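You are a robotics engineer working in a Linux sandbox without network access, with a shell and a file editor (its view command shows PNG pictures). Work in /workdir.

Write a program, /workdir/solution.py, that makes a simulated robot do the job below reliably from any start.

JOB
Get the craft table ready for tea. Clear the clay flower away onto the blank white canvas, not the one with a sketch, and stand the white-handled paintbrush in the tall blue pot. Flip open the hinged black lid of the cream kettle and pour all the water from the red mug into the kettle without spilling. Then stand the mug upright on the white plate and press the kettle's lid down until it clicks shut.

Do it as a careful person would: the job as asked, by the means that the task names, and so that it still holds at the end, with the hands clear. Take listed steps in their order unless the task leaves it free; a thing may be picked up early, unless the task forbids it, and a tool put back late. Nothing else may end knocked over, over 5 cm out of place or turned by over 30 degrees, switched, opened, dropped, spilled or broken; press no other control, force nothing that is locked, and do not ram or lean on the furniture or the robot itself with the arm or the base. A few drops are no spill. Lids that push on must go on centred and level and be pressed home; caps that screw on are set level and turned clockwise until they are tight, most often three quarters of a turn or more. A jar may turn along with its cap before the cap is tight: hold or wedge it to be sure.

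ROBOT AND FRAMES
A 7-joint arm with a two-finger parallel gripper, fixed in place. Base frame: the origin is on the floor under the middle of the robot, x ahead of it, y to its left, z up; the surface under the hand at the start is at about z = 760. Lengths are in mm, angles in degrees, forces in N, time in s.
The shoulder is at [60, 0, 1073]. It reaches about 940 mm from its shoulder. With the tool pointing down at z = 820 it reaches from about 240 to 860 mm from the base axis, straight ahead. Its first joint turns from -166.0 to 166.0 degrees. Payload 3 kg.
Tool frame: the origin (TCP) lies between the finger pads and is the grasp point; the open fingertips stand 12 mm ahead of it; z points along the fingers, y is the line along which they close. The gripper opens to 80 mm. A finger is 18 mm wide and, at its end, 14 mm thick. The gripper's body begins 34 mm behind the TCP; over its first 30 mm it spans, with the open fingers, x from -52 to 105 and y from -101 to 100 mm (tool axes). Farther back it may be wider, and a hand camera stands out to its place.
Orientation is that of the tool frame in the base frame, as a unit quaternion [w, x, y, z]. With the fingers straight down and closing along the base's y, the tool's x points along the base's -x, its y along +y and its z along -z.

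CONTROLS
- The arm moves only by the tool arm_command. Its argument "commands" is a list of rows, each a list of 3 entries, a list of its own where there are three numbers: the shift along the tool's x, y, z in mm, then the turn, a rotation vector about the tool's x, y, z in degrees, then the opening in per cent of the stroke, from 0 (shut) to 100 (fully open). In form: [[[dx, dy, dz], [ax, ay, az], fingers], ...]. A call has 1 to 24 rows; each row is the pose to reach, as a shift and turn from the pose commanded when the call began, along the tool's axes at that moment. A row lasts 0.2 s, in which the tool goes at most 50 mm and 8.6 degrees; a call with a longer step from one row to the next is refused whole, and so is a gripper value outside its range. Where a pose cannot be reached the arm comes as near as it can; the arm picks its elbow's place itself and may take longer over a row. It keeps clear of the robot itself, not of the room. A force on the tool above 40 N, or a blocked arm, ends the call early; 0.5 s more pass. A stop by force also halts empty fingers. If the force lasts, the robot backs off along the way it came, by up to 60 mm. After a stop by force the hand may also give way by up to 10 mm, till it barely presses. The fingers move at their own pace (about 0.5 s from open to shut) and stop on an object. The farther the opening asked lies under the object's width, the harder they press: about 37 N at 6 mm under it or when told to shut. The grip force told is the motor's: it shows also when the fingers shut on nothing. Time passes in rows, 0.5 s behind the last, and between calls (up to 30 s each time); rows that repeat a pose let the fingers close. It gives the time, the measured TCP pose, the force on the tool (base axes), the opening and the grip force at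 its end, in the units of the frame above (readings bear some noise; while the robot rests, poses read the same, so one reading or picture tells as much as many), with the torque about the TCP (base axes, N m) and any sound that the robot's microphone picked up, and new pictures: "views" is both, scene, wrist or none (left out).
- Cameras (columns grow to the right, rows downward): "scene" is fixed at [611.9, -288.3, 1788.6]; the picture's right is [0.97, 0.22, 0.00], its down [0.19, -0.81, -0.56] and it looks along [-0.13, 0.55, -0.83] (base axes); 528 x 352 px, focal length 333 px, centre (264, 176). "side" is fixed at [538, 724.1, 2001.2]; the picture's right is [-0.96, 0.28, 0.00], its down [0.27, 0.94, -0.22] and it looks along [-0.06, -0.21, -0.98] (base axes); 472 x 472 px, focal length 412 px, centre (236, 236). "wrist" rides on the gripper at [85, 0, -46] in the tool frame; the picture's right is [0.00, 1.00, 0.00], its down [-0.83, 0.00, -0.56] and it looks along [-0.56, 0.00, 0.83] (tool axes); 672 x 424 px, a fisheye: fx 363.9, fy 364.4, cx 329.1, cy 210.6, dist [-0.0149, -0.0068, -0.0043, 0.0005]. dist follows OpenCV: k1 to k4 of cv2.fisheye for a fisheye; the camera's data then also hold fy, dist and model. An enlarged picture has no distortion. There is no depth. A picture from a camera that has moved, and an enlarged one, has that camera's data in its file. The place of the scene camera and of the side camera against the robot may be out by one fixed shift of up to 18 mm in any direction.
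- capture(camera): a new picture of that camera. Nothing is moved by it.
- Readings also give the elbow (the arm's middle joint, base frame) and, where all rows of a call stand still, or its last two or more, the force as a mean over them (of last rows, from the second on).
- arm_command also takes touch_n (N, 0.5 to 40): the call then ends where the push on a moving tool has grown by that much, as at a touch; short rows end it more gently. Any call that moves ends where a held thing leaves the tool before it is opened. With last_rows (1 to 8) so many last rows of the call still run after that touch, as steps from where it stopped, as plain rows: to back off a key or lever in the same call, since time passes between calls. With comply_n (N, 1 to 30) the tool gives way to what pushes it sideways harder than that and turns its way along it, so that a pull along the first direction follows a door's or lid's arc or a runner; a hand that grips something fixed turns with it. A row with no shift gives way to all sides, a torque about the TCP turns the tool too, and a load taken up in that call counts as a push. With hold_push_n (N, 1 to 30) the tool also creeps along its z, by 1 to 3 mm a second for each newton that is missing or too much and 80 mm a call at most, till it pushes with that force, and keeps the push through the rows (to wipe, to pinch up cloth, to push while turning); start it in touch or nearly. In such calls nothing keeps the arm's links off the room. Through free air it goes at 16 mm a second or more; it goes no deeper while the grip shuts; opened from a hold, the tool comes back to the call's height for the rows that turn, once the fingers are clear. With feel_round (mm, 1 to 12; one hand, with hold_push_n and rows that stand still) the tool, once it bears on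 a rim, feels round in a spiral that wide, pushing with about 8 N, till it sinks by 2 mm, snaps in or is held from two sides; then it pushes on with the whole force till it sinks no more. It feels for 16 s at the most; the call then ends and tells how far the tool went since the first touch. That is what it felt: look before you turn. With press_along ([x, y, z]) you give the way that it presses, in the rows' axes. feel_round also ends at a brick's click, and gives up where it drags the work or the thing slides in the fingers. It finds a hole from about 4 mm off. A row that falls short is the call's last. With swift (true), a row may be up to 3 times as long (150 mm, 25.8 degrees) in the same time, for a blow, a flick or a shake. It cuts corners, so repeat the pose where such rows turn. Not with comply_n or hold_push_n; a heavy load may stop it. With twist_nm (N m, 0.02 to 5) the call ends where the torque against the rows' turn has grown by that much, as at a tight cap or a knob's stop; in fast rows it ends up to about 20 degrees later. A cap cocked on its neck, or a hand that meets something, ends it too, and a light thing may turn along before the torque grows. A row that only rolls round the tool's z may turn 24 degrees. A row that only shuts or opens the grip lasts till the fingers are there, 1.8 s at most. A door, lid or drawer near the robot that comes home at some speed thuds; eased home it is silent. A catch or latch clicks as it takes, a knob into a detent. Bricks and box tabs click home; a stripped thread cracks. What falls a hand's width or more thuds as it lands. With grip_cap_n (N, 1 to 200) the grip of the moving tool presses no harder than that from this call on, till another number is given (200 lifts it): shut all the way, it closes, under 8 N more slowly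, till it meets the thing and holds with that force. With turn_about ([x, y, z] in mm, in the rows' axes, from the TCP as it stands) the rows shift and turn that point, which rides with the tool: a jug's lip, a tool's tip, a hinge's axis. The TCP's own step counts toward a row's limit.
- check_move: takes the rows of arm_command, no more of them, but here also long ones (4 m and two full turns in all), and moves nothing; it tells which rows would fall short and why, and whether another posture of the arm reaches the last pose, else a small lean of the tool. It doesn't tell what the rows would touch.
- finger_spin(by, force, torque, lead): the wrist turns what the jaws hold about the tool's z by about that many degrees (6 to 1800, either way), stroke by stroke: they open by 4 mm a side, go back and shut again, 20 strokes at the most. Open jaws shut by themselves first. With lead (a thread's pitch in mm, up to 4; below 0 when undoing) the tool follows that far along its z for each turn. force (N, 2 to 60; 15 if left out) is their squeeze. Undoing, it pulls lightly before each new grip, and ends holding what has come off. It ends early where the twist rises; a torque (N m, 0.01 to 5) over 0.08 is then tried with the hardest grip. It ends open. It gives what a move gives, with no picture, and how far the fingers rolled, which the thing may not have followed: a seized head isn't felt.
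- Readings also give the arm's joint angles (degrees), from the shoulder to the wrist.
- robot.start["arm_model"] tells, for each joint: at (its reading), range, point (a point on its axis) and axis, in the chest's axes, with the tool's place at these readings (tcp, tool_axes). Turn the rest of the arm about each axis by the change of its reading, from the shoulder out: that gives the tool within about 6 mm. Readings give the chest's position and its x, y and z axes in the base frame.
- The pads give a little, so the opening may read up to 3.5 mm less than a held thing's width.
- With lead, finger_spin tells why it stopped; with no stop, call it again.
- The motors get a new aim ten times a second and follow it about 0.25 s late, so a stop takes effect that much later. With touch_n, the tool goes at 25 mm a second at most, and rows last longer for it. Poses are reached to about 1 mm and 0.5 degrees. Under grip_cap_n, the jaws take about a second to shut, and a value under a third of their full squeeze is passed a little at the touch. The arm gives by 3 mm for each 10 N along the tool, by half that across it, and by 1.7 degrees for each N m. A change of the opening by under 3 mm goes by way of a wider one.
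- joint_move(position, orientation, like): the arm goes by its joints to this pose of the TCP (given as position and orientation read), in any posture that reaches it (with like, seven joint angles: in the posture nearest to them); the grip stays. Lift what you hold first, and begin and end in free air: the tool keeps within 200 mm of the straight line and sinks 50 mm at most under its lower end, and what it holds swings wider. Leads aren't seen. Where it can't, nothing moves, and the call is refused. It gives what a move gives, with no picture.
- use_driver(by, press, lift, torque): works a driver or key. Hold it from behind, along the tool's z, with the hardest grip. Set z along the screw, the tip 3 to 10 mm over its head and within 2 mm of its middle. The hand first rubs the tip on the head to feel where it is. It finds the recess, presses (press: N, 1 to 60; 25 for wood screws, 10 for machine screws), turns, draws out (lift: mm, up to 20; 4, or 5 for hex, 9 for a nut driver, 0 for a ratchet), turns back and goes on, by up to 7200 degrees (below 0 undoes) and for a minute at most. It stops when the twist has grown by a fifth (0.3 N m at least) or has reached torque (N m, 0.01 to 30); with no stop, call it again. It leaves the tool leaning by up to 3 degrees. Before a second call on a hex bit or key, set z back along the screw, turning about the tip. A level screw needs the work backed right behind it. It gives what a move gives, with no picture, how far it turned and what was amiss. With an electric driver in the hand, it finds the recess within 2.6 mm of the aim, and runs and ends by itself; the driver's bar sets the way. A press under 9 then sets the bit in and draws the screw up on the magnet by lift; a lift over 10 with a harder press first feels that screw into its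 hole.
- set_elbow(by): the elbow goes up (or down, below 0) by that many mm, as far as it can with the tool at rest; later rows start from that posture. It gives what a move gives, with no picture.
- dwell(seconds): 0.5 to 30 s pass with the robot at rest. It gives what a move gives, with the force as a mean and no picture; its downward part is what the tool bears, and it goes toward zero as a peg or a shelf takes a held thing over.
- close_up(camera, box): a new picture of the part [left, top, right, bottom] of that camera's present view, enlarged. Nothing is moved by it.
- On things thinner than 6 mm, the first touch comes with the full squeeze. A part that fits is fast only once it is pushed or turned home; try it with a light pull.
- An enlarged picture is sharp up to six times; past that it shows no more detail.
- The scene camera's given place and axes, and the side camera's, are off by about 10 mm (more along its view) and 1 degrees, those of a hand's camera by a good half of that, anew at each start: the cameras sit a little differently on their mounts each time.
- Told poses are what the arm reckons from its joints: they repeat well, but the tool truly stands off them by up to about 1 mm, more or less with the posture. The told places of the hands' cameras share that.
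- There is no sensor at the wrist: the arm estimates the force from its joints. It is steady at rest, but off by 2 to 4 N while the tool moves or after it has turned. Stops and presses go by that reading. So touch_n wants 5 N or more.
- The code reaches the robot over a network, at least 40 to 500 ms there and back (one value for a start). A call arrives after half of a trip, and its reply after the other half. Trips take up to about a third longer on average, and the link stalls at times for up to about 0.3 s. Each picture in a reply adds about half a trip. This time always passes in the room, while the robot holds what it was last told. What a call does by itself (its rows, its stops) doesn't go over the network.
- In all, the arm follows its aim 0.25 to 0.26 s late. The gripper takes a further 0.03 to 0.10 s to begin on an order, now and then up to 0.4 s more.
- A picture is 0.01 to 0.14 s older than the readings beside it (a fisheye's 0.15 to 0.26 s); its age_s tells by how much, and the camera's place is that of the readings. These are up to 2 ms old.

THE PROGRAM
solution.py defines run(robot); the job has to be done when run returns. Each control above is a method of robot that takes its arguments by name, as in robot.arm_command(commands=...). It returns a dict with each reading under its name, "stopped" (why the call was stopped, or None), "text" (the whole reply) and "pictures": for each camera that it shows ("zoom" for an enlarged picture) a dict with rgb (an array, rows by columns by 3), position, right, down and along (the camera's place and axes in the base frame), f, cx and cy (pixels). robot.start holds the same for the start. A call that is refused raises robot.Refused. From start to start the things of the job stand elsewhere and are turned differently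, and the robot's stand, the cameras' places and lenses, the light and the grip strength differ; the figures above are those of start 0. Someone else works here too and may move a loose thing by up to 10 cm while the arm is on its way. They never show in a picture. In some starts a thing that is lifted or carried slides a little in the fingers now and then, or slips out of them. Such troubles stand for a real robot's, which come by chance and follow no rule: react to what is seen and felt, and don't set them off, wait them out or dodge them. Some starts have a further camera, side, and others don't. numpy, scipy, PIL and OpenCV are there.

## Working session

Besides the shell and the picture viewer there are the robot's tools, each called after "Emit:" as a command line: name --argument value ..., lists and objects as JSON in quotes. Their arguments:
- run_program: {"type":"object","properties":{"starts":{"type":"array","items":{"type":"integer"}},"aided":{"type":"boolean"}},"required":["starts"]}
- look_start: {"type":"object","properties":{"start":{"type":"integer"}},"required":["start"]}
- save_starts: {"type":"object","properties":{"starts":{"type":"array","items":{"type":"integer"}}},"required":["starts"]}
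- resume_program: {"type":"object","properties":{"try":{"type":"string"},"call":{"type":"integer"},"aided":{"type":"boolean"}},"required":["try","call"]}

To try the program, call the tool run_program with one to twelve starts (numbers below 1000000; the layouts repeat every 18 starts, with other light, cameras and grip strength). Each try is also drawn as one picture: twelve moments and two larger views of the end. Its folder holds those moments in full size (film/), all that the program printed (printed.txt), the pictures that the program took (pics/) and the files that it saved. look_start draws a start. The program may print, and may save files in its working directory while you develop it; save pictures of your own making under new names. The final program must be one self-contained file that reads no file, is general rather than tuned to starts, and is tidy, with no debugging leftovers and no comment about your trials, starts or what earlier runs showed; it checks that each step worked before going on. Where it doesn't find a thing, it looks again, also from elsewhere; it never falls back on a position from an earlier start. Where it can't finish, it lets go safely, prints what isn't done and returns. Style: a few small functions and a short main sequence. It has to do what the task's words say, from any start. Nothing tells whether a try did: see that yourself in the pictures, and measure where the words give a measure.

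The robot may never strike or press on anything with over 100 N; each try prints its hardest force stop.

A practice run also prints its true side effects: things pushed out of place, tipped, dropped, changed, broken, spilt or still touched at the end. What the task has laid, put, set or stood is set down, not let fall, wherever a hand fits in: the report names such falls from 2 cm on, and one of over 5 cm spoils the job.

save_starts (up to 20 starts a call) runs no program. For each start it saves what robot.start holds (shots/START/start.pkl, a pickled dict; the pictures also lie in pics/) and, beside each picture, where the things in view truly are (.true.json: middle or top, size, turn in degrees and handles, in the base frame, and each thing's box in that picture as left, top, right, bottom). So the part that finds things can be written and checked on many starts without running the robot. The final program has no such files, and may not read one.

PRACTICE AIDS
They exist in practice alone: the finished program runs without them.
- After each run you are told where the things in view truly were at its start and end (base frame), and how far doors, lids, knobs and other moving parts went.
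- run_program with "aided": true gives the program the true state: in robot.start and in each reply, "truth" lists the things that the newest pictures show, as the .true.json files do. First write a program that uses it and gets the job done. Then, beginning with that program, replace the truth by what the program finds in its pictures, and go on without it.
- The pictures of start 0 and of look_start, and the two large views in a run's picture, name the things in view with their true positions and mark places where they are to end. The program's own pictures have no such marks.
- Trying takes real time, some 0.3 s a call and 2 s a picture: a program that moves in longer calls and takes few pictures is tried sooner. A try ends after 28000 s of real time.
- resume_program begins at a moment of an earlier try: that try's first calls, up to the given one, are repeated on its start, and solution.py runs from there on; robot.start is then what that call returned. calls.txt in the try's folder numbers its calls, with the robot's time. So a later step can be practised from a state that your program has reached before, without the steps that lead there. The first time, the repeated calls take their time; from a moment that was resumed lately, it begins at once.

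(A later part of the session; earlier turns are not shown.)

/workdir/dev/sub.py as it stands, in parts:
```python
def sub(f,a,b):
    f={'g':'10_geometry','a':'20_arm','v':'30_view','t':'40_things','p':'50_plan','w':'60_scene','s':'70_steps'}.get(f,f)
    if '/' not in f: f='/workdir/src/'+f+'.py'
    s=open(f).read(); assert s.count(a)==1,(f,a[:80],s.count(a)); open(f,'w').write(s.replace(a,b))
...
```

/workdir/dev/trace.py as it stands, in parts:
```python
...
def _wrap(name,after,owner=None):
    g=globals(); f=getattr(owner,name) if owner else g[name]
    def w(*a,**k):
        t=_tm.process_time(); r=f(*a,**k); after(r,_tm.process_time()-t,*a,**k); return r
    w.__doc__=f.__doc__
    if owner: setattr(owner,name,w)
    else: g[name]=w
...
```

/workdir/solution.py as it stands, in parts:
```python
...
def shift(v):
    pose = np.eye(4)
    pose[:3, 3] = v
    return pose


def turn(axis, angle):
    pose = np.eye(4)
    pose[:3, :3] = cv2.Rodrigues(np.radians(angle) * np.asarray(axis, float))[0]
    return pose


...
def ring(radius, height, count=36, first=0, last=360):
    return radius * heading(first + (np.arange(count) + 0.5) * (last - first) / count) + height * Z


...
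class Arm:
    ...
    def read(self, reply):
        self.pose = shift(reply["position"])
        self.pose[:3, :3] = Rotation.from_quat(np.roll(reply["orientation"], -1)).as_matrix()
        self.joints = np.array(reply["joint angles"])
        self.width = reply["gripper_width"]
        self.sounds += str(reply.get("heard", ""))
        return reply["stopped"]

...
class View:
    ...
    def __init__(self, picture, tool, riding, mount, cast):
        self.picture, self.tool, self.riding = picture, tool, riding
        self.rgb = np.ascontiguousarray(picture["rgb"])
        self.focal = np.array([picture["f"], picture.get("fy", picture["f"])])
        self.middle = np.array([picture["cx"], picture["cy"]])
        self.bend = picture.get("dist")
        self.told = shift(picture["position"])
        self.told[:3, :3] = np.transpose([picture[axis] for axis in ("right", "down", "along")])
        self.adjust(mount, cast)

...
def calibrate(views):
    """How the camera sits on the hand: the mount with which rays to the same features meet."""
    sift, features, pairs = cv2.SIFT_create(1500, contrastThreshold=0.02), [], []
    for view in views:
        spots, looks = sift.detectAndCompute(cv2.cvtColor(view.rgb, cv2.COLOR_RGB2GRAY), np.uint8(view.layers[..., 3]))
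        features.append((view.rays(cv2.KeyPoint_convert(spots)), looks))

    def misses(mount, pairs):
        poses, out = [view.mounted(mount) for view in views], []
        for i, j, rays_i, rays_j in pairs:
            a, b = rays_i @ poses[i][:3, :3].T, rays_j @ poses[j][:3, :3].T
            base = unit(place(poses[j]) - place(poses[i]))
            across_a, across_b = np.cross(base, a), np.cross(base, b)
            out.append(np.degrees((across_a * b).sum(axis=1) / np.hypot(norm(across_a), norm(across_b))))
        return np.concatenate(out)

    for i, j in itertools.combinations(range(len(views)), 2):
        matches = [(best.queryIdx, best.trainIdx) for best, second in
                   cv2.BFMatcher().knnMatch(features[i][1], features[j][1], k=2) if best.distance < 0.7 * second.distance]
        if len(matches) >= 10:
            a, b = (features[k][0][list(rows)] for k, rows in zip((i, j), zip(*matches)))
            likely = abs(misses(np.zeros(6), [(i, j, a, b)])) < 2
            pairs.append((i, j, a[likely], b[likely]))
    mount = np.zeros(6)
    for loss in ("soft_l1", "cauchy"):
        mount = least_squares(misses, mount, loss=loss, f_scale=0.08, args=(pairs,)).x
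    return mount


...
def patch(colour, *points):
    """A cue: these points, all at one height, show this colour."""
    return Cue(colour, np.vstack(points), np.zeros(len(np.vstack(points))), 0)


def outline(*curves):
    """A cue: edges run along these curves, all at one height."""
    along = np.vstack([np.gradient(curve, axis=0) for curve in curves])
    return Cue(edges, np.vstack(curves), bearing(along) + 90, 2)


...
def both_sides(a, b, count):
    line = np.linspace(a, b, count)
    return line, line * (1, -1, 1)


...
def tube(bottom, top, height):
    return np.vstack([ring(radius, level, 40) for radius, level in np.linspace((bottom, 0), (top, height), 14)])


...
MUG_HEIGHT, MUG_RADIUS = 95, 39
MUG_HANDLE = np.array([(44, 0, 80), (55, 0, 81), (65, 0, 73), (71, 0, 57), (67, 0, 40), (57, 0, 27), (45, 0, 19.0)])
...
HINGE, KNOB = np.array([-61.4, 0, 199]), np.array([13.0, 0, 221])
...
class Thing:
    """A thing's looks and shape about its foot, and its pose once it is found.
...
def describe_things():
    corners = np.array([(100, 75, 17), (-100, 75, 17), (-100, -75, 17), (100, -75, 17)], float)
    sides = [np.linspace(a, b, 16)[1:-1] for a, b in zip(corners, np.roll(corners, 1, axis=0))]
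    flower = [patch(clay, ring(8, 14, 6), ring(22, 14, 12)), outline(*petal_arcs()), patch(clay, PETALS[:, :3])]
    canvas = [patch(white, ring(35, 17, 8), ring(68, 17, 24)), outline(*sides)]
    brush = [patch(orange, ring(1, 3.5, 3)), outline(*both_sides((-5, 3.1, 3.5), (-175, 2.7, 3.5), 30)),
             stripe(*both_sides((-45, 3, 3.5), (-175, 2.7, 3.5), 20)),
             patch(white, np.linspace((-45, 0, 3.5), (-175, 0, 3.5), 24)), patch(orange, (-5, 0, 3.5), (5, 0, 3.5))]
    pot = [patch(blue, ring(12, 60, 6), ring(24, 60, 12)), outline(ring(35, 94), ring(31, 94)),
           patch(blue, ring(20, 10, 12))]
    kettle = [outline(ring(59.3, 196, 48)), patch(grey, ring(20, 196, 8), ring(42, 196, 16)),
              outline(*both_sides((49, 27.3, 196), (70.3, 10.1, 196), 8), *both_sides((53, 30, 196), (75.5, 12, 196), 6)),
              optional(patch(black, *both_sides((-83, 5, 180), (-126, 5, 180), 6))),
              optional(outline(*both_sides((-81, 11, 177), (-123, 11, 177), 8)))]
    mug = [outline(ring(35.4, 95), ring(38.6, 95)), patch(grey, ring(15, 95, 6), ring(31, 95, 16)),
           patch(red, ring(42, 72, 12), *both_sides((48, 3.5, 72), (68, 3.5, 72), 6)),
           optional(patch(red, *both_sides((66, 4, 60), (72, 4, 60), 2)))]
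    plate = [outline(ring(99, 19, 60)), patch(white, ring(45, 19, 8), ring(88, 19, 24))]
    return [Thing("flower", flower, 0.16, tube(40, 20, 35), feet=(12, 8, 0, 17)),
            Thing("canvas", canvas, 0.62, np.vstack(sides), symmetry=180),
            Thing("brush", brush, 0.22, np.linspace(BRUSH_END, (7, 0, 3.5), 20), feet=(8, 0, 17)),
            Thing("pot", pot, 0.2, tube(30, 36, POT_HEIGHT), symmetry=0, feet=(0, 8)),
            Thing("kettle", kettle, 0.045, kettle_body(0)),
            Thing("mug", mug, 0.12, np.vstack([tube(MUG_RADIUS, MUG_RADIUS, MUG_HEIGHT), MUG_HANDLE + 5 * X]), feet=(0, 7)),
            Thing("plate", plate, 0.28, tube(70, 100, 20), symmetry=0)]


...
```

```bash
cd /workdir; cat src/70_steps.py; cat mk.sh; cat dev/trace.py | head -120
```

```text
# ---------------------------------------------------------------- picking up and setting down

def pick_up(work, thing, grips, force, widths):
    """Takes the thing with the best of the grips, each a cost and a tool pose; gives the thing's pose in the hand."""
    arm, options = work.arm, [Option(cost, [pose, backed(raised(pose, 30), 20), pose]) for cost, pose in grips]
    above, grip = work.approach(thing, options)
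    arm.move(above, pace=0.6)
    for aside in (0, 2.5, -2.5):
        arm.move(raised(grip @ shift(aside * Y), 24), pace=0.3)
        arm.feel(raised(grip @ shift(aside * Y), -4), 6)
        arm.move(raised(arm.pose, 1.5))
        if arm.pose[2, 3] < grip[2, 3] + 8:
            break
    else:
        raise Setback(f"a finger came down on the {thing.name}")
    arm.jaws(0, force)
    require(widths[0] < arm.width < widths[1], f"the fingers missed the {thing.name}")
    return np.linalg.inv(arm.pose) @ thing.pose


def lift(work, hold):
    work.hold, work.taken = hold, Taken(hold.grip, work.arm.width, work.snap())
    work.back_out()
    require(work.holds(hold.thing), f"the {hold.thing.name} slipped out")


def lower(work, pose):
    """Lowers what is held until it rests, at about this pose."""
    arm, thing = work.arm, work.hold.thing
    touched = arm.feel(raised(pose, -12), 6)
    if not touched or arm.pose[2, 3] > pose[2, 3] + 8:
        touched = arm.feel(raised(pose, -25), 8)
    require(work.holds(thing), f"the {thing.name} slipped out")
    require(touched and arm.pose[2, 3] < pose[2, 3] + 16, f"the {thing.name} did not come to rest")


def resting_ways(hold, spots):
    """Ways to stand what is held on one of the spots, each a cost and a point, turned in any direction."""
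    options = []
    for (cost, spot), yaw in itertools.product(spots, range(0, 360, 15)):
        pose = shift(spot) @ turn(Z, yaw) @ np.linalg.inv(hold.grip)
        looks = pose, turn(Z, -twist_of(pose)) @ pose
        options += [Option(cost + abs(twist_of(pose)) / 200, [look, raised(pose, 45), pose]) for look in looks]
    return options


def put_on(work, support, spots, opening, low=False):
    """Sets what is held on the support and looks whether both are where they should be."""
    thing = work.hold.thing
    above, pose = work.approach(support, resting_ways(work.hold, spots), low=low)
    work.arm.move(above, raised(pose, 26), pace=0.5)
    lower(work, pose)
    work.let_go(opening)
    work.back_out()
    view = work.snap()
    require(all(glance(view, each, 0.4, 22) is not None for each in (thing, support)),
            f"the {thing.name} was not seen on the {support.name}")


def lies_on(thing, support, margin):
    return norm((place(thing.pose) - place(support.pose))[:2]) < margin


# ---------------------------------------------------------------- the steps of the job

def take_flower(work):
    flower = work.flower
    work.arm.jaws(80)
    grips = [((width - 68) / 2 + abs(lean - 10) / 20, backed(flower.pose @ pointing((x, y, 7), across + side, lean), 7))
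             for x, y, across, width in NOTCHES for side in (-90, 90) for lean in range(-20, 31, 5)]
    grip = pick_up(work, flower, grips, 25, (45, 79))
    lift(work, Hold(flower, grip, beads(18, ring(24, 16, 8)), (-0.3, 0, 1), steady=True))


def clear_flower(work):
    """lay the clay flower on the blank canvas"""
    flower, canvas = work.flower, work.canvas
    if not work.holds(flower):
        work.find(flower)
        work.find(canvas)
        if lies_on(flower, canvas, 35):
            return
        take_flower(work)
    middle = canvas.top()
    put_on(work, canvas, [(0.3, middle), (0, middle + 20 * heading(bearing(middle - work.pot.top())))], 80, low=True)


def brush_hold(work, grip):
    return Hold(work.brush, grip, beads(5, work.brush.body), (-0.4, 0.3, 1), steady=False)


def take_brush(work):
    """Takes the brush in such a way that it can be stood in the pot."""
    brush, grips = work.brush, []
    work.arm.jaws(32)
    for lean in (-30, -20, -10, 0):
        grip = pointing((-70, 0, 13), 0, lean)
        hold = brush_hold(work, np.linalg.inv(grip))
        prospect = work.prospect(hold, work.pot, potting_ways(hold, work.pot))
        grips.append((prospect + (lean + 30) / 10, brush.pose @ grip))
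    lift(work, brush_hold(work, pick_up(work, brush, grips, 200, (3, 11))))


def potting_ways(hold, pot):
    """Ways to lower the brush into the pot, bristles up, and to draw back from it."""
    options, floor = [], pot.point((0, 0, 4))
    for twist, tilt in itertools.product(range(-90, 91, 10), (-16, -8, 0, 8, 16, 22)):
        yaw = bearing(floor) + twist
        offset = 0.8 * tilt * heading(yaw)
        pose = shift(floor - offset) @ turn(Z, yaw) @ turn(Y, tilt - 90) @ shift(-BRUSH_END) @ np.linalg.inv(hold.grip)
        above, away = shift(offset) @ raised(pose, POT_HEIGHT + 20), raised(backed(pose, 70), 50)
        poses = [pointing(floor + 300 * Z, yaw, 20), above, pose, away, overhead(away)]
        options.append(Option(abs(twist) / 90 + (tilt / 12) ** 2, poses))
    return options


def stand_brush(work):
    """stand the white-handled paintbrush in the blue pot"""
    brush, pot = work.brush, work.pot
    if not work.holds(brush):
        if brush_in_pot(work.find(pot), pot):
            return
        work.find(brush)
        take_brush(work)
    above, pose, away, clear = work.approach(pot, potting_ways(work.hold, pot))
    work.arm.move(above, pace=0.7)
    work.look_past_load()
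    lower(work, pose)
    require(speck_agreement(work.snap(), [work.hold.grip], work.taken)[0] < 0.45, "the brush came down beside the pot")
    work.let_go(50)
    work.way = [clear, away, pose]
    work.back_out()
    require(brush_in_pot(work.find(pot), pot), "the brush was not seen in the pot")


def knob_ways(work, angles):
    """Ways to come at the lid's knob and lead it through these angles, the hand turning with it in part."""
    options = []
    for side, first, last in itertools.product((1, -1), (-15, -5, 5), (30, 40, 50)):
        def holding(angle):
            part = angle / LID_OPEN
            knob = carried(lid_turn(angle), KNOB[None])[0] - 2 * part ** 2 * Z
            return work.kettle.pose @ backed(pointing(knob, 90 - 90 * side, side * (first + (last - first) * part)), 4)

        poses = [holding(angle) for angle in angles]
        options.append(Option((first - last) / 15, [holding(15), backed(poses[0], 60), *poses, backed(poses[-1], 70)]))
    return options


def take_knob(work, first, last, force):
    """Grips the lid's knob at the first angle; gives the poses that lead it on to the last."""
    arm = work.arm
    work.kettle.body = kettle_body(0)
    arm.jaws(48)
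    before, grip, *arc, _ = work.approach(work.kettle, knob_ways(work, np.linspace(first, last, 12)))
    arm.move(before)
    require(not arm.feel(grip), "a finger came down on the lid")
    arm.jaws(0, force)
    require(15 < arm.width < 30, "the fingers missed the lid's knob")
    return arc


def release_knob(work):
    work.arm.jaws(48)
    work.way = []
    work.arm.move(backed(work.arm.pose, 70), pace=0.5)


def lid_is_open(work):
    is_open = not lid_shut(work.find(work.kettle), work.kettle)
    work.kettle.body = kettle_body(LID_OPEN * is_open)
    return is_open


def open_lid(work):
    """flip the kettle's lid open"""
    arm = work.arm
    if not lid_is_open(work):
        arc = take_knob(work, 0, LID_OPEN - 1, 18)
        arm.move(*arc[:2], pace=0.3)
        arm.jaws(0, 5)
        arm.move(*arc[2:], pace=0.4)
        release_knob(work)
        require(lid_is_open(work), "the lid did not stay open")
    arm.sounds = ""


def mug_hold(work, grip):
    shape = np.vstack([balls(MUG_RADIUS, 39 * Z, 56 * Z, 2), beads(9, MUG_HANDLE),
                       beads(9, ring(31, 8, 14)), beads(9, ring(31, 88, 14))])
    return Hold(work.mug, grip, shape, (-0.25, -grip[1, 3] / 90, 1), steady=False)


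def rim_grip(side, lean, handle):
    """The tool's pose in the mug's axes, with one finger inside the rim."""
    wall = (0, side * (MUG_RADIUS - 2), MUG_HEIGHT - 31 + 0.63 * lean)
    return turn(Z, -side * handle) @ pointing(wall, 0, lean)


def take_mug(work, full):
    """Takes the mug in such a way that it can be emptied into the kettle and stood on the plate."""
    mug, grips = work.mug, []
    work.arm.jaws(34)
    for side, lean in itertools.product((-1, 1), (22, 30)):
        hold = mug_hold(work, np.linalg.inv(rim_grip(side, lean, 200)))
        prospect = work.prospect(hold, work.plate, resting_ways(hold, plate_spots(work)))
        if full:
            prospect += work.prospect(hold, work.kettle, pouring_ways(hold, work.kettle), touch=False)
        for handle in range(140, 281, 20):
            pose = mug.pose @ rim_grip(side, lean, handle)
            grips.append((prospect + abs(handle - 200) / 150 + ((twist_of(pose) - 30) / 130) ** 6, pose))
    lift(work, mug_hold(work, pick_up(work, mug, grips, 200, (2.5, 12)))._replace(steady=full))


def pouring_ways(hold, kettle):
    """Ways to tip the mug about its lip over the kettle's mouth."""
    ahead, options = yaw_and_lean(np.linalg.inv(hold.grip))[0], []
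    from_lip = shift((-MUG_RADIUS, 0, -MUG_HEIGHT)) @ turn(Z, -ahead) @ np.linalg.inv(hold.grip)
    for yaw, height in itertools.product(range(0, 360, 10), (40, 65, 95, 125)):
        lip = kettle.point((6, 0, KETTLE_RIM)) - 14 * heading(yaw)
        stages = (0, 105 + height), (30, 75 + height / 1.5), (55, 50 + height / 1.5), (75, 50), (95, 0), (114, 0)
        poses = [shift(lip + max(height, least) * Z) @ turn(Z, yaw) @ turn(Y, tilt) @ from_lip
                 for tilt, least in stages]
        options.append(Option(height / 30, [poses[0], *poses]))
    return options


def pour_water(work):
    """pour the water from the red mug into the kettle"""
    arm = work.arm
    if not work.holds(work.mug):
        work.find(work.plate)
        work.find(work.mug)
        take_mug(work, full=True)
    require("click" not in arm.sounds or lid_is_open(work), "the lid has fallen shut")
    way = work.approach(work.kettle, pouring_ways(work.hold, work.kettle), touch=False)
    arm.move(way[0], pace=0.6)
    arm.move(*way[1:3], pace=0.6)
    for pose in way[3:]:
        arm.move(pose, pace=0.3)
    work.robot.dwell(seconds=3)
    work.check_load(work.snap())
    require((arm.pose @ work.hold.grip)[2, 2] < -0.15, "the mug turned in the fingers and was not tipped far enough")
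    work.way = work.way[1:]
    work.back_out()
    work.hold = work.hold._replace(steady=False)


def plate_spots(work):
    middle = work.plate.point((0, 0, 6))
    return [(0, middle), *((2, middle + 20 * heading(bearing(middle) + aside)) for aside in (120, 180, 240))]


def stand_mug(work):
    """stand the mug on the white plate"""
    mug, plate = work.mug, work.plate
    if not work.holds(mug):
        work.find(mug)
        work.find(plate)
        if lies_on(mug, plate, 32):
            return
        take_mug(work, full=False)
    put_on(work, plate, plate_spots(work), 34)


def shut_lid(work):
    """press the kettle's lid shut"""
    arm = work.arm
    arc = take_knob(work, (LID_OPEN - 1) * lid_is_open(work), 3, 7)
    arm.move(*arc, pace=0.4)
    pressed = arm.feel(raised(arm.pose, -20), 12)
    release_knob(work)
    require(pressed and "click" in arm.sounds and not lid_is_open(work), "the lid did not click shut")


# ---------------------------------------------------------------- the job

def put_back(work):
    """set down what is still in the hand"""
    thing = work.hold.thing
    work.back_out()
    if thing:
        upright = [option.poses[-1] for option in resting_ways(work.hold, [(0, place(thing.pose))])]
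        poses = upright if thing is work.mug else [work.taken.view.tool]
        _, pose = work.go([Option(0, [raised(pose, 200), pose]) for pose in poses], thing)
        work.arm.move(raised(pose, 130), pace=0.5)
        work.arm.feel(raised(pose, -15), 10)
        work.let_go(work.arm.width + 28)
        work.back_out()


def recover(work, trouble):
    """Frees the hand and draws back; what cannot be brought to its target is put down, to be taken anew."""
    arm = work.arm
    if isinstance(trouble, Blocked) and work.holds(work.hold.thing):
        work.blocked += work.way[-1:]
    if work.holds(None):
        arm.jaws(arm.width + 25)
        arm.move(backed(arm.pose, 20), pace=0.3)
    work.back_out()
    if isinstance(trouble, BadHold):
        put_back(work)


def attempt(step, work):
    """Tries a step until it has worked; tells whether it did."""
    trouble = None
    for _ in range(8):
        try:
            if trouble:
                recover(work, trouble)
            step(work)
            return True
        except Setback as setback:
            print(f"Setback while trying to {step.__doc__}: {setback}")
            trouble = setback
    return False


def run(robot):
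    work = Workplace(robot)
    steps = [Workplace.take_stock, clear_flower, stand_brush, open_lid, pour_water, stand_mug, shut_lid]
    while steps and attempt(steps[0], work):
        steps.pop(0)
    if steps:
        attempt(put_back, work)
        print("Not done:", "; ".join(step.__doc__ for step in steps))
cat /workdir/src/*.py $1 > /workdir/solution.py && python -m py_compile /workdir/solution.py && wc -l /workdir/solution.py

# ---- dev tracing
import pickle as _pk, time as _tm, sys as _sys
np.set_printoptions(precision=1,suppress=True,linewidth=200)
_J=[]; _R=[0]; _T={}; _LOG=[]; _N=[0,0.0]
def note(*a): print('[%d %.0fs]'%tuple(_N),*a,file=open('notes.txt','a'))
_NM={'flower':'clay flower','canvas':'blank canvas','brush':'flat paintbrush','pot':'brush pot','plate':'side plate','mug':'mug','kettle':'kettle'}
def _true(name):
    t=_T.get(_NM.get(name))
    if not t: return None
    c=np.array(t.get('centre',t.get('top')),float); y=t['yaw']; c[2]=t.get('foot_top_z',[760])[0]
    if name=='flower': y+=180
    if name=='brush': c+=86*heading(y)
    if name=='mug': c-=17.8*heading(y)
    if name=='kettle': y+=180; c+=31.4*heading(y)
    return shift(c)@turn(Z,y)
def _err(p,th):
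    q=_true(th.name)
    if q is None: return 'at(%.0f,%.0f,%.0f|%.0f)'%(*place(p),bearing(p[:3,0]))
    sym=th.symmetry; dy=wrapped(bearing(p[:3,0])-bearing(q[:3,0])); dy=0 if not sym else wrapped(dy*360/sym)*sym/360
    return 'err(%.1f,%.1f,%.0f|%.1f)'%(*(place(p)-place(q)),dy)
class _Spy:
    def __init__(s,r):
        s.r=r; s.start=r.start; s.Refused=r.Refused; s.see(r.start)
    def see(s,o):
        for t in o.get('truth') or []:
            if 'centre' not in t or t['name'] in('paint cap','tea biscuit','grape'): continue
            old=_T.get(t['name']); _T[t['name']]=t
            h=_W and _W[0].hold.thing
            if h and _NM[h.name]==t['name']:
                if 'position' in o:
                    rel=Rotation.from_quat(np.roll(o['orientation'],-1)).inv().apply(np.subtract(t['centre'],o['position']))
                    if norm(rel-_R[0])>2.5: note('   INHAND',h.name,rel,'tilt',t['tilt'],'z',t['centre'][2],'w',o['gripper_width']); _R[0]=rel
            elif old and norm(np.subtract(t['centre'],old['centre']))>4: note('   TRUTH',t['name'],old['centre'],old.get('yaw'),'->',t['centre'],t.get('yaw'),'tilt',t.get('tilt'),t.get('now',''))
    def __getattr__(s,n):
        def f(**k):
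            _N[0]+=1
            try: o=getattr(s.r,n)(**k)
            except s.Refused as e: note('REFUSED',n,e); raise
            _N[1]=o.get('time',_N[1]); s.see(o)
            if 'joint angles' in o: _J.append((_N[0],n,k,{a:o[a] for a in ('position','orientation','joint angles','elbow','contact_force','gripper_width','time')},bool(_W) and _W[0].hold.thing and (_W[0].hold.thing.name,_W[0].hold.grip,_T.get(_NM[_W[0].hold.thing.name]))))
            if o.get('stopped') or o.get('heard') or ('grip_cap_n' in k and k['commands'][0][2]==0):
                note('  ',n[:3],{a:b for a,b in k.items() if a.endswith('_n')},'z',o.get('position',[0]*3)[2],'w',o.get('gripper_width'),'F',o.get('contact_force'),str(o.get('stopped') or '').replace('the force on the tool changed by as much as was asked','touch').split(';')[0][:70],o.get('heard',''))
            return o
        return f
def _wrap(name,after,owner=None):
    g=globals(); f=getattr(owner,name) if owner else g[name]
    def w(*a,**k):
        t=_tm.process_time(); r=f(*a,**k); after(r,_tm.process_time()-t,*a,**k); return r
    w.__doc__=f.__doc__
    if owner: setattr(owner,name,w)
    else: g[name]=w
_wrap('fine_match',lambda r,t,v,th,*a,**k: note('match',th.name,len(v),'%.3f'%r[0],_err(r[1],th)))
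_wrap('pencil_marks',lambda r,t,*a: note('pencil %.4f'%r))
_wrap('brush_in_pot',lambda r,t,*a: note('potted',r))
_wrap('mug_in_hand',lambda r,t,v,g: note('mug in hand turned %.0f; tilt est %.0f true'%(apart(r,g.grip)[1],np.degrees(np.arccos((v.tool@r)[2,2]))),_T.get('mug',{}).get('tilt')))
_wrap('calibrate',lambda r,t,*a: note('mount',r.round(2).tolist()))
def _reh(r,t,chain,q,ways,*a):
    f=_sys._getframe(2); L=f.f_locals; c=L['costs']; b=np.argmin(c+r); p=ways[b,-1]; y,l=yaw_and_lean(p)
    while f.f_code.co_name in('plan','go','approach','prospect'): f=f.f_back
    note('plan',L['target'].name,f.f_code.co_name,'n',len(q),'%.1fs pref %.1f effort %.1f'%(t,c[b],r[b]),'twist %.0f lean %.0f'%(twist_of(p),l),'sw',L['swings'][b] if 'swings' in L else '-',place(p).round())
_wrap('brush_in_hand',lambda r,t,v,g: note('brush in hand turned %.0f; tilt est %.0f true'%(apart(r,g.grip)[1],np.degrees(np.arccos((v.tool@r)[2,2]))),_T.get('flat paintbrush',{}).get('tilt')))
_wrap('rehearse',_reh)
_wrap('close_in',lambda r,t,w,th: r or note('NOTTHERE',th.name),Workplace)
_wrap('mug_overlap',lambda r,t,*a: len(r)>1 or note('overlap %.2f'%r[0]))
_wrap('speck_agreement',lambda r,t,*a: note('specks',len(r),'%.2f'%max(r)))
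_wrap('snap',lambda v,t,w: _LOG.append((_N[0],_sys._getframe(2).f_code.co_name,getattr(_sys._getframe(2).f_locals.get('thing'),'name',''),v.picture,v.tool,v.riding,dict(_T))),Workplace)
_wrap('take_stock',lambda r,t,w: note('stock %.0fs'%t,*[th.name+' '+_err(th.pose,th) for th in w.things]) or _W.append(w),Workplace)
_wrap('attempt',lambda r,t,step,w: note('=====',step.__name__,r))
_W=[]; _run=run; _req=require
def require(c,trouble,*a):
    if not c: note('SETBACK',trouble)
    _req(c,trouble,*a)
def run(robot):
    try:
        _run(_Spy(robot)); w=_W[0]; p=w.mug.top(); note('END')
        w.go([Option(abs(l+20)/10,[shift((0,0,0))@(lambda o:shift(p+250*Z-carried(o,EYE[None])[0])@o)(pointing(p,bearing(p)+t,l))]) for t in(-90,90,150) for l in(-30,-20,-10)],w.mug); v=w.snap()
        u,q=(int(a) for a in v.pixels(*p)); cv2.imwrite('mug_end.png',v.rgb[max(0,q-80):q+80,max(0,u-80):u+80,::-1])
    except Exception:
        import traceback; note('CRASH',traceback.format_exc()[-900:]); print('CRASH')
    finally:
        w=_W[0]; _pk.dump((_LOG,w.mount,w.cast,{k:v for k,v in robot.start.items() if k!='pictures'},{t.name:t.clutter for t in w.things}),open('log.pkl','wb')); _pk.dump(_J,open('joints.pkl','wb'))
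```

```bash
cd /workdir; sh mk.sh dev/trace.py; cat dev/sum.py
```

```text
1441 /workdir/solution.py
import sys,re,glob
for d in sys.argv[1:]:
    t=open(d+'/notes.txt').read().splitlines(); out=[]
    for l in t:
        n=l[1:].split(' ')[0]
        if m:=re.search(r'plan (\w+) (\w+).*effort ([\d.]+).*sw (\S+)',l):
            if m[2] not in('take_mug','take_brush') and (float(m[3])>20 or (m[2]=='pour_water' and m[4]!='-')): out.append(f'{n}:{m[2]}/{m[1]} e{m[3]} sw{m[4]}')
        elif 'REFUSED' in l or 'NOTTHERE' in l or 'CRASH' in l or 'blocked' in l or 'its limit' in l or 'thud' in l: out.append(n+':'+l.split('] ',1)[1][-50:].strip())
        elif m:=re.search(r'overlap (\S+)|specks \d+ (\S+)',l): out.append('o'+m[1][1:] if m[1] else 's'+m[2][1:])
        elif m:=re.search(r'TRUTH (.*?) (\[.*?\]) (\S+) -> (\[.*?\]) (\S+) tilt (\S+)',l):
            a,b=eval(m[2]),eval(m[4]); dd=sum((x-y)**2 for x,y in zip(a,b))**.5
            if m[1] in('kettle lid','kettle switch') or (m[1]=='flat paintbrush' and a[2]>840 and b[2]>840): continue
            if dd>8 or (m[6] not in('None','0','1','2') ): out.append(f'{n}:{m[1]} moved {dd:.0f} dz{b[2]-a[2]:.0f} tilt {m[6]}')
    print(d[-11:].replace('_start','s'),' '.join(out))
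```

Emit:
run_program --starts '[100,93]' --aided true

```text
start 100: the program ran to its end; ended at 668 s after 381 calls; force stops 0; side effects: none; picture: runs/023_start100/film.png
truly, at the start (base frame, mm): clay flower middle [699.0, 231.0, 789.0], turned 180.0 degrees; blank canvas middle [704.0, -94.0, 768.0], turned 7.0 degrees; flat paintbrush middle [569.0, 147.0, 772.0], turned 142.0 degrees; brush pot top [966.0, -21.0, 764.0], turned -172.0 degrees; kettle lid middle [317.0, 185.0, 959.0], turned to -0.0 degrees (shut 0.0, open 82.0); mug middle [462.0, -25.0, 807.0], turned 33.0 degrees; kettle middle [296.0, 203.0, 858.0], turned 141.0 degrees; side plate middle [305.0, 569.0, 770.0], turned 171.0 degrees
truly, at the end (base frame, mm): clay flower middle [681.0, -99.0, 794.0], turned 165.0 degrees; blank canvas middle [704.0, -94.0, 768.0], turned 7.0 degrees; flat paintbrush middle [980.0, -37.0, 845.0], turned -34.0 degrees; brush pot top [966.0, -21.0, 764.0], turned -172.0 degrees; kettle lid middle [320.0, 185.0, 959.0], turned to -0.0 degrees (shut 0.0, open 82.0); mug middle [320.0, 556.0, 814.0], turned -34.0 degrees; kettle middle [297.0, 201.0, 858.0], turned 147.0 degrees; side plate middle [305.0, 569.0, 770.0], turned 171.0 degrees; kettle switch middle [330.0, 295.0, 782.0], turned to 0.0 degrees (shut 0.0, open 14.0)
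truly, parts that move: kettle lid turns from 0 (shut) to 82 (open) degrees: -0 at the start, -0 to 82 on the way, -0 at the end; kettle switch turns from 0 (shut) to 14 (open) degrees: -0 at the start, -0 to -0 on the way, 0 at the end; silver bottle flip lid turns from 0 (shut) to 150 (open) degrees: -0 at the start, -0 to -0 on the way, -0 at the end; ivory bottle flip lid turns from 0 (shut) to 150 (open) degrees: -0 at the start, -0 to -0 on the way, -0 at the end; stone taupe bottle flip lid turns from 0 (shut) to 150 (open) degrees: -0 at the start, -0 to -0 on the way, -0 at the end; dryer switch turns from -10 (shut) to 10 (open) degrees: -10 at the start, -10 to -10 on the way, -10 at the end; dryer heat dial turns from -50 (shut) to 50 (open) degrees: -50 at the start, -50 to -50 on the way, -50 at the end; slate grey bottle flip lid turns from 0 (shut) to 150 (open) degrees: 0 at the start, 0 to 0 on the way, 0 at the end

start 93: the program ran to its end; ended at 642 s after 382 calls; force stops 0; side effects: none; picture: runs/023_start93/film.png
truly, at the start (base frame, mm): clay flower middle [700.0, 381.0, 789.0], turned 180.0 degrees; blank canvas middle [613.0, 62.0, 768.0], turned -87.0 degrees; flat paintbrush middle [607.0, 307.0, 772.0], turned 95.0 degrees; brush pot top [901.0, 86.0, 764.0], turned 74.0 degrees; kettle lid middle [423.0, 409.0, 959.0], turned to -0.0 degrees (shut 0.0, open 82.0); mug middle [343.0, 59.0, 807.0], turned -113.0 degrees; kettle middle [403.0, 390.0, 858.0], turned -136.0 degrees; side plate middle [424.0, 736.0, 770.0], turned -151.0 degrees; dryer switch middle [864.0, -60.0, 993.0], turned to -10.0 degrees (shut -10.0, open 10.0)
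truly, at the end (base frame, mm): clay flower middle [591.0, 57.0, 794.0], turned -119.0 degrees; blank canvas middle [613.0, 62.0, 768.0], turned -87.0 degrees; flat paintbrush middle [915.0, 70.0, 845.0], turned -47.0 degrees; brush pot top [901.0, 86.0, 764.0], turned 74.0 degrees; kettle lid middle [422.0, 408.0, 959.0], turned to -0.0 degrees (shut 0.0, open 82.0); mug middle [418.0, 749.0, 814.0], turned 162.0 degrees; kettle middle [401.0, 389.0, 858.0], turned -137.0 degrees; side plate middle [424.0, 736.0, 770.0], turned -151.0 degrees; kettle switch middle [318.0, 443.0, 782.0], turned to 0.0 degrees (shut 0.0, open 14.0); water pot middle [643.0, 634.0, 800.0], turned 180.0 degrees; tea biscuit middle [675.0, 788.0, 792.0], turned 177.0 degrees; tea biscuit middle [682.0, 772.0, 790.0], turned 177.0 degrees; grape middle [691.0, 741.0, 785.0], turned 180.0 degrees; grape middle [705.0, 733.0, 799.0], turned 180.0 degrees; grape middle [725.0, 742.0, 822.0], turned 180.0 degrees; grape middle [718.0, 716.0, 807.0], turned 180.0 degrees
truly, parts that move: kettle lid turns from 0 (shut) to 82 (open) degrees: -0 at the start, -0 to 81.8 on the way, -0 at the end; dryer switch turns from -10 (shut) to 10 (open) degrees: -10 at the start, -10 to -10 on the way, -10 at the end; kettle switch turns from 0 (shut) to 14 (open) degrees: -0 at the start, -0 to -0 on the way, 0 at the end; silver bottle flip lid turns from 0 (shut) to 150 (open) degrees: -0 at the start, -0 to -0 on the way, -0 at the end; dryer heat dial turns from -50 (shut) to 50 (open) degrees: -50 at the start, -50 to -50 on the way, -50 at the end; ivory bottle flip lid turns from 0 (shut) to 150 (open) degrees: -0 at the start, -0 to -0 on the way, -0 at the end; stone taupe bottle flip lid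 turns from 0 (shut) to 150 (open) degrees: -0 at the start, -0 to -0 on the way, -0 at the end; slate grey bottle flip lid turns from 0 (shut) to 150 (open) degrees: 0 at the start, 0 to 0 on the way, 0 at the end
```

```bash
cd /workdir; python dev/sum.py runs/023*; cat runs/023*/printed.txt; wc -l /tmp/f?.txt; cat /tmp/f?.txt | grep -vE ": [0-9]+ $" | cut -c1-250
```

```text
23s100 s.94 s.94 s.03 o.88
023s93 s.55 s.54 s.06 o.86
  39 /tmp/f1.txt
  38 /tmp/f2.txt
  77 total
10 pot b11 m-7 m-14 : S stand the white-handled paintbrush in the blue pot: the arm fell short // S stand the white-handled paintbrush in the blue pot: the arm fell short // 10 stan:pot c0+157 t11 l90 z1210 sw35 | stan:pot c2+42 t-11 l63 z1210 | pour
11 mug b13 b23 b29 m-11 m-24 m-5 : S stand the mug on the white plate: the plate is out of reach // 11 put_:pla c1+417 t122 l6 z849 sw-35
20 canvas m-13 m-20 m-30 : S stand the mug on the white plate: the plate is out of reach // 2 put_:pla c0+416 t-29 l-0 z849
121 brush m-8 m-17 m-29 m-13 m-21 : S stand the mug on the white plate: the plate is out of reach // S stand the mug on the white plate: the plate is out of reach // 13 put_:pla c1+426 t223 l1 z849 | put_:pla c1+423 t134 l9 z849
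```

View /workdir/runs/023_start100/film.png

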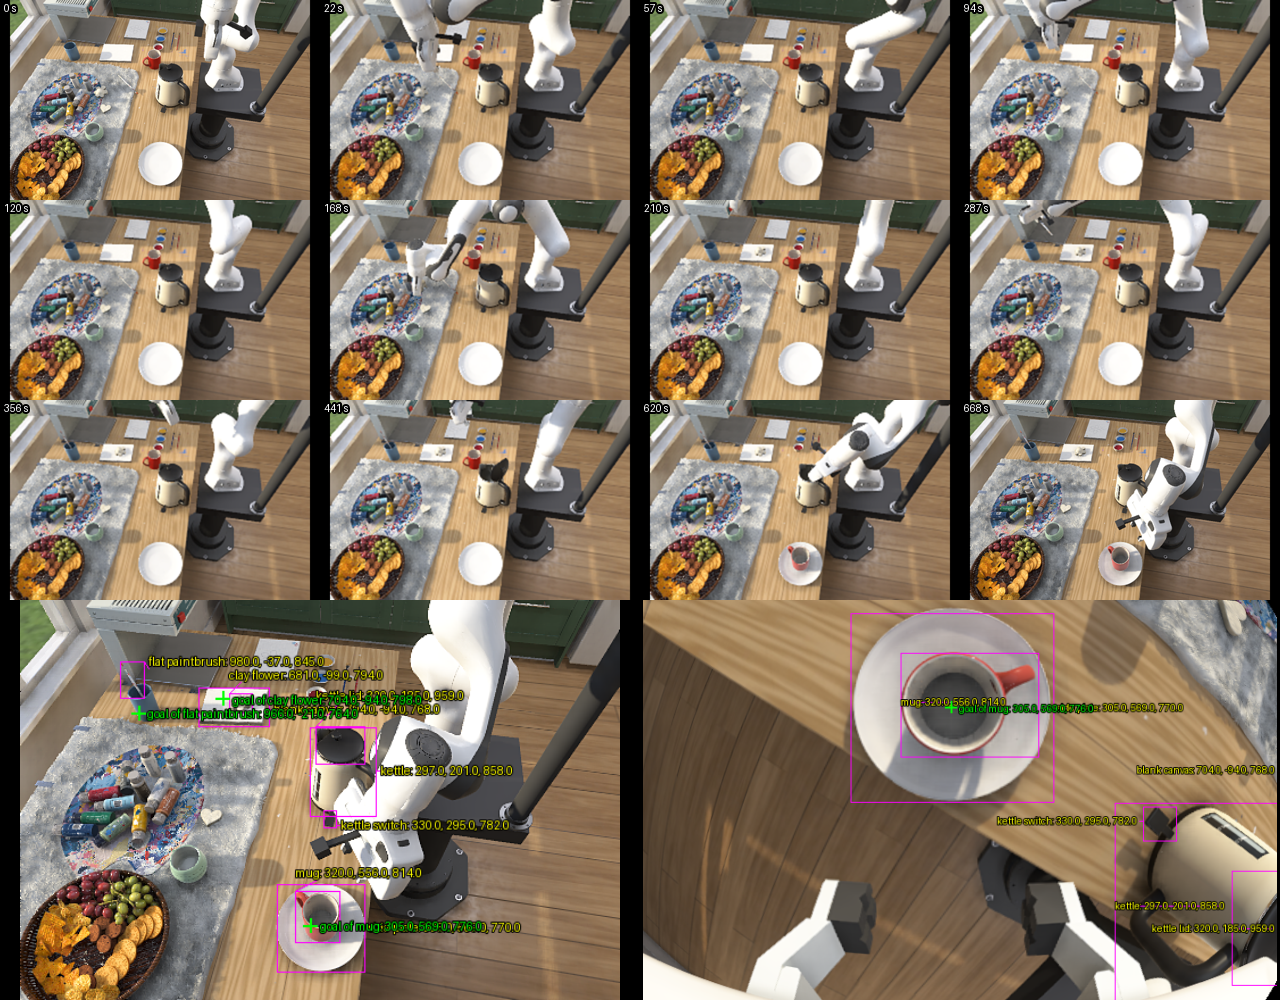

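```bash
cd /workdir; awk 'length>120{print FILENAME":"FNR": "$0}' src/*.py; sh mk.sh; python -m pyflakes solution.py 2>&1 | head; python -m pycodestyle --max-line-length=120 solution.py 2>&1 | head; python - <<'E'
import ast,re,collections
s=open('/workdir/solution.py').read()
t=ast.parse(s)
names=collections.Counter(re.findall(r'[A-Za-z_]\w*',s))
for n in ast.walk(t):
    if isinstance(n,(ast.FunctionDef,ast.ClassDef)) and names[n.name]<2: print('unused',n.name)
    if isinstance(n,ast.Name) and isinstance(n.ctx,ast.Store) and names[n.id]<2: print('unused var',n.id)
    if isinstance(n,ast.Attribute) and isinstance(n.ctx,ast.Store) and len(re.findall(r'\.'+n.attr+r'\b',s))<2: print('unused attr',n.attr)
L=sorted(((n.end_lineno-n.lineno+1,n.name) for n in ast.walk(t) if isinstance(n,ast.FunctionDef)),reverse=True)
print(len(L),L[:10])
E
cat dev/sub.py
```

```text
src/20_arm.py:76:         return sum((np.maximum(0, lack) / 12) ** 2 for lack in (18 - to_stop, 42 - q[:, 3], 22 - q[:, 5], -45 - q[:, 1]))
src/30_view.py:92:                    cv2.BFMatcher().knnMatch(features[i][1], features[j][1], k=2) if best.distance < 0.7 * second.distance]
src/40_things.py:131:         self.name, self.cues, self.enough, self.body, self.symmetry, self.feet = name, cues, enough, body, symmetry, feet
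src/40_things.py:158:               outline(*both_sides((49, 27.3, 196), (70.3, 10.1, 196), 8), *both_sides((53, 30, 196), (75.5, 12, 196), 6)),
src/40_things.py:170:             Thing("mug", mug, 0.12, np.vstack([tube(MUG_RADIUS, MUG_RADIUS, MUG_HEIGHT), MUG_HANDLE + 5 * X]), feet=(0, 7)),
src/40_things.py:241:     lid = Thing("lid", [outline(KNOB + ring(9, 5, 16)), outline(np.linspace((43, -26, 201), (43, 26, 201), 12))], 0.18, None)
src/40_things.py:274:     grips = [turn(Y, angle) @ taken.grip @ shift(-slide * Z) for angle in range(-60, 41, 2) for slide in range(-3, 10, 3)]
1359 /workdir/solution.py
python3.13: No module named pyflakes
python3.13: No module named pycodestyle
unused attr picture
156 [(31, 'raised_points'), (27, 'calibrate'), (25, 'describe_things'), (22, 'matches'), (22, 'go'), (19, 'pour_water'), (19, 'plan'), (18, 'look_round'), (17, 'stand_brush'), (17, 'approach')]
def sub(f,a,b):
    f={'g':'10_geometry','a':'20_arm','v':'30_view','t':'40_things','p':'50_plan','w':'60_scene','s':'70_steps'}.get(f,f)
    if '/' not in f: f='/workdir/src/'+f+'.py'
    s=open(f).read(); assert s.count(a)==1,(f,a[:80],s.count(a)); open(f,'w').write(s.replace(a,b))
def between_marks(f,a,b,new):
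    p='/workdir/src/'+{'g':'10_geometry','a':'20_arm','v':'30_view','t':'40_things','p':'50_plan','w':'60_scene','s':'70_steps'}[f]+'.py'
    s=open(p).read(); i=s.index(a); j=s.index(b,i) if b else len(s); open(p,'w').write(s[:i]+new+s[j:])
```

```bash
cd /workdir; grep -n "TRUTH flat" runs/018_start55/notes.txt | head -3; cat runs/018_start55/printed.txt; cat n.sh; sh n.sh 018s55 120 175 | cut -c1-170
```

```text
52:[156 277s]    TRUTH flat paintbrush [587.0, 343.0, 772.0] -101.0 -> [574.0, 404.0, 772.0] -95.0 tilt 0 
53:[157 279s]    TRUTH flat paintbrush [574.0, 404.0, 772.0] -95.0 -> [572.0, 410.0, 772.0] -95.0 tilt 0 
55:[160 284s]    TRUTH flat paintbrush [574.0, 410.0, 772.0] -97.0 -> [561.0, 409.0, 772.0] -80.0 tilt 0 
Setback while trying to stand the white-handled paintbrush in the blue pot: the fingers missed the brush
# n.sh run from to : notes between call numbers
awk -v a=$2 -v b=$3 '{n=substr($1,2)+0} n>=a && n<=b' runs/$(echo $1 | sed s/s/_start/)/notes.txt | grep -v "look_round\|pencil\|match [a-z]* 4 0.0" | sed -E 's/ [0-9]+s\]//; s/^\[//; s/ +/ /g; s/n [0-9]+ [0-9.]+s //; s/stopped in //; s/\.0([],) ])/\1/g; s/, /,/g' | tr -d "'" | cut -c1-130
133 match pot 4 0.449 err(1.2,0.2,0|0)
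133 match pot 4 0.448 err(0.8,0.2,0|0)
133 potted False
148 match brush 4 0.454 err(1.4,0.2,0|0.2)
148 match brush 4 0.447 err(1.1,2.6,0|-0.3)
149 plan pot take_brush pref 0.9 effort 0 twist -42 lean 52 sw 0 [ 613. 94. 1210.]
149 plan pot take_brush pref 1.3 effort 0.1 twist -53 lean 62 sw 35 [ 611. 103. 1210.]
149 plan pot take_brush pref 2.7 effort 0.6 twist -53 lean 64 sw 35 [ 612. 98. 1210.]
149 plan pot take_brush pref 4.3 effort 3.1 twist -53 lean 68 sw 35 [ 613. 96. 1210.]
150 plan brush pick_up pref 0.9 effort 0.6 twist -130 lean -30 sw 0 [585. 328. 781.]
155 match brush 1 0.357 err(1.4,-2.2,0|0.2)
156 TRUTH flat paintbrush [587,343,772] -101 -> [574,404,772] -95 tilt 0 
157 TRUTH flat paintbrush [574,404,772] -95 -> [572,410,772] -95 tilt 0 
158 arm {touch_n: 6} z 786.8 w 32.5 F [-0.8,0.5,-0.4] row 11: touch 
160 TRUTH flat paintbrush [574,410,772] -97 -> [561,409,772] -80 tilt 0 
160 arm {grip_cap_n: 200} z 787.9 w 0 F [0.3,0.1,-1.9] 
160 SETBACK the fingers missed the brush
161 TRUTH flat paintbrush [561,409,772] -80 -> [567,410,772] -88 tilt 0 
```

```bash
cd /workdir; cp -r src /tmp/src_bak_023; python - <<'E'
exec(open('dev/sub.py').read())
sub('a','''        return sum((np.maximum(0, lack) / 12) ** 2 for lack in (18 - to_stop, 42 - q[:, 3], 22 - q[:, 5], -45 - q[:, 1]))
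''','''        lacks = 18 - to_stop, 42 - q[:, 3], 22 - q[:, 5], -45 - q[:, 1]
        return sum((np.maximum(0, lack) / 12) ** 2 for lack in lacks)
''')
sub('v','''        matches = [(best.queryIdx, best.trainIdx) for best, second in
                   cv2.BFMatcher().knnMatch(features[i][1], features[j][1], k=2) if best.distance < 0.7 * second.distance]
        if len(matches) >= 10:
            a, b = (features[k][0][list(rows)] for k, rows in zip((i, j), zip(*matches)))
''','''        nearest = cv2.BFMatcher().knnMatch(features[i][1], features[j][1], k=2)
        same = [(best.queryIdx, best.trainIdx) for best, second in nearest if best.distance < 0.7 * second.distance]
        if len(same) >= 10:
            a, b = (features[k][0][list(rows)] for k, rows in zip((i, j), zip(*same)))
''')
sub('v','''        self.picture, self.tool, self.riding = picture, tool, riding
''','''        self.tool, self.riding = tool, riding
''')
sub('t','''        self.name, self.cues, self.enough, self.body, self.symmetry, self.feet = name, cues, enough, body, symmetry, feet
''','''        self.name, self.cues, self.enough = name, cues, enough
        self.body, self.symmetry, self.feet = body, symmetry, feet
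''')
sub('t','''    kettle = [outline(ring(59.3, 196, 48)), patch(grey, ring(20, 196, 8), ring(42, 196, 16)),
              outline(*both_sides((49, 27.3, 196), (70.3, 10.1, 196), 8), *both_sides((53, 30, 196), (75.5, 12, 196), 6)),
''','''    spout = [*both_sides((49, 27.3, 196), (70.3, 10.1, 196), 8), *both_sides((53, 30, 196), (75.5, 12, 196), 6)]
    kettle = [outline(ring(59.3, 196, 48)), patch(grey, ring(20, 196, 8), ring(42, 196, 16)), outline(*spout),
''')
sub('t','''    return [Thing("flower",''','''    mug_body = np.vstack([tube(MUG_RADIUS, MUG_RADIUS, MUG_HEIGHT), MUG_HANDLE + 5 * X])
    return [Thing("flower",''')
sub('t','''Thing("mug", mug, 0.12, np.vstack([tube(MUG_RADIUS, MUG_RADIUS, MUG_HEIGHT), MUG_HANDLE + 5 * X]), feet=(0, 7)),''','''Thing("mug", mug, 0.12, mug_body, feet=(0, 7)),''')
sub('t','''    lid = Thing("lid", [outline(KNOB + ring(9, 5, 16)), outline(np.linspace((43, -26, 201), (43, 26, 201), 12))], 0.18, None)
''','''    cues = [outline(KNOB + ring(9, 5, 16)), outline(np.linspace((43, -26, 201), (43, 26, 201), 12))]
    lid = Thing("lid", cues, 0.18, None)
''')
sub('t','''    grips = [turn(Y, angle) @ taken.grip @ shift(-slide * Z) for angle in range(-60, 41, 2) for slide in range(-3, 10, 3)]
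''','''    grips = [turn(Y, angle) @ taken.grip @ shift(-slide * Z)
             for angle in range(-60, 41, 2) for slide in range(-3, 10, 3)]
''')
sub('dev/trace.py',"_wrap('pencil_marks'","_wrap('__init__',lambda r,t,v,p,*a: setattr(v,'picture',p),View)\n_wrap('pencil_marks'")
E
sh mk.sh; grep -n -B3 "^# ------" solution.py | head -60; grep -ln "\.picture" dev/*.py; cat /tmp/f?.txt | grep -vE ": [0-9]+ $" | cut -c1-250; cat dev/fuzz.py
```

```text
1364 /workdir/solution.py
34-        raise kind(trouble)
35-
36-
37:# ---------------------------------------------------------------- geometry
--
151-    """A row of balls from a to b."""
152-    return beads(radius, np.linspace(a, a if b is None else b, count))
153-
154:# ---------------------------------------------------------------- the arm
--
304-            if self.joint_move(upright, None) or self.joint_move(goal, posture):
305-                self.move(*sweep(self.pose, goal), goal)
306-
307:# ---------------------------------------------------------------- pictures
--
438-    return cells[(near > 5) & (around > (cells[:, 2] - TABLE) / 12)]
439-
440-
441:# ---------------------------------------------------------------- what the things look like
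--
612-            Thing("plate", plate, 0.28, tube(70, 100, 20), symmetry=0)]
613-
614-
615:# ---------------------------------------------------------------- finding things
--
743-    return grips[np.argmax(agreement)]
744-
745-
746:# ---------------------------------------------------------------- choosing a way
--
788-    return stack[stack[:, 2] > TABLE + 20]
789-
790-
791:# ---------------------------------------------------------------- the robot at the table
--
1035-        return self.way[1:]
1036-
1037-
1038:# ---------------------------------------------------------------- picking up and setting down
--
1098-    return norm((place(thing.pose) - place(support.pose))[:2]) < margin
1099-
1100-
1101:# ---------------------------------------------------------------- the steps of the job
--
1310-    require(pressed and "click" in arm.sounds and not lid_is_open(work), "the lid did not click shut")
1311-
1312-
1313:# ---------------------------------------------------------------- the job
dev/t25.py
dev/trace.py
dev/trace2.py
10 pot b11 m-7 m-14 : S stand the white-handled paintbrush in the blue pot: the arm fell short // S stand the white-handled paintbrush in the blue pot: the arm fell short // 10 stan:pot c0+157 t11 l90 z1210 sw35 | stan:pot c2+42 t-11 l63 z1210 | pour
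11 mug b13 b23 b29 m-11 m-24 m-5 : S stand the mug on the white plate: the plate is out of reach // 11 put_:pla c1+417 t122 l6 z849 sw-35
20 canvas m-13 m-20 m-30 : S stand the mug on the white plate: the plate is out of reach // 2 put_:pla c0+416 t-29 l-0 z849
121 brush m-8 m-17 m-29 m-13 m-21 : S stand the mug on the white plate: the plate is out of reach // S stand the mug on the white plate: the plate is out of reach // 13 put_:pla c1+426 t223 l1 z849 | put_:pla c1+423 t134 l9 z849
128 plate b11 b20 m-13 : S stand the mug on the white plate: the plate is out of reach // 2 put_:pla c2+421 t-99 l9 z844 sw-70
import sys; A=sys.argv[:]; sys.argv=['x']
exec(open('/workdir/dev/mock.py').read())
import io,contextlib,traceback
tp0=true_pose; run0=run
def trial(seed):
    rng=np.random.default_rng(seed); G=globals(); n=seed%18; wild=rng.choice(['mug','brush','flower','kettle','plate','pot','canvas']); info=[wild]
    def tp(T,name):
        p=tp0(T,name); p=shift(np.r_[rng.normal(0,3,2),0])@p@turn(Z,rng.normal(0,3))
        if name==wild:
            p=shift(rng.uniform(0,{'mug':60,'brush':60,'flower':30,'kettle':30,'pot':15}.get(name,60))*heading(rng.uniform(0,360)))@p
            if name in('mug','brush','flower'): p=p@turn(Z,rng.uniform(-40,40))
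        return p
    def run(R):
        a={'m':0,'b':0}; slippy=rng.random()<.5
        def mug(v,t):
            if a.get('mt') is not t: a['mt']=t; a['m']=0
            if slippy and rng.random()<.35: a['m']-=rng.uniform(5,14); info.append('m%.0f'%a['m'])
            return turn(Y,a['m'])@t.grip
        def brush(v,t):
            if a.get('bt') is not t: a['bt']=t; a['b']=0
            if slippy and rng.random()<.3: a['b']+=rng.uniform(5,15); info.append('b%.0f'%a['b'])
            pv=np.array([-70,0,3.5]); return t.grip@shift(pv)@turn(-Y,a['b'])@shift(-pv)
        G.update(mug_in_hand=mug,brush_in_hand=brush); run0(R)
    G.update(true_pose=tp,run=run); buf=io.StringIO()
    with contextlib.redirect_stdout(buf):
        try: play(n,25)
        except Exception: print('CRASH',traceback.format_exc()[-400:])
    L=[l.replace('Setback while trying to','S') for l in buf.getvalue().splitlines() if 'turned in the fingers' not in l]
    print(seed,*info,':',' // '.join(L),flush=True)
for s in range(int(A[1]),int(A[2])): trial(s)
```

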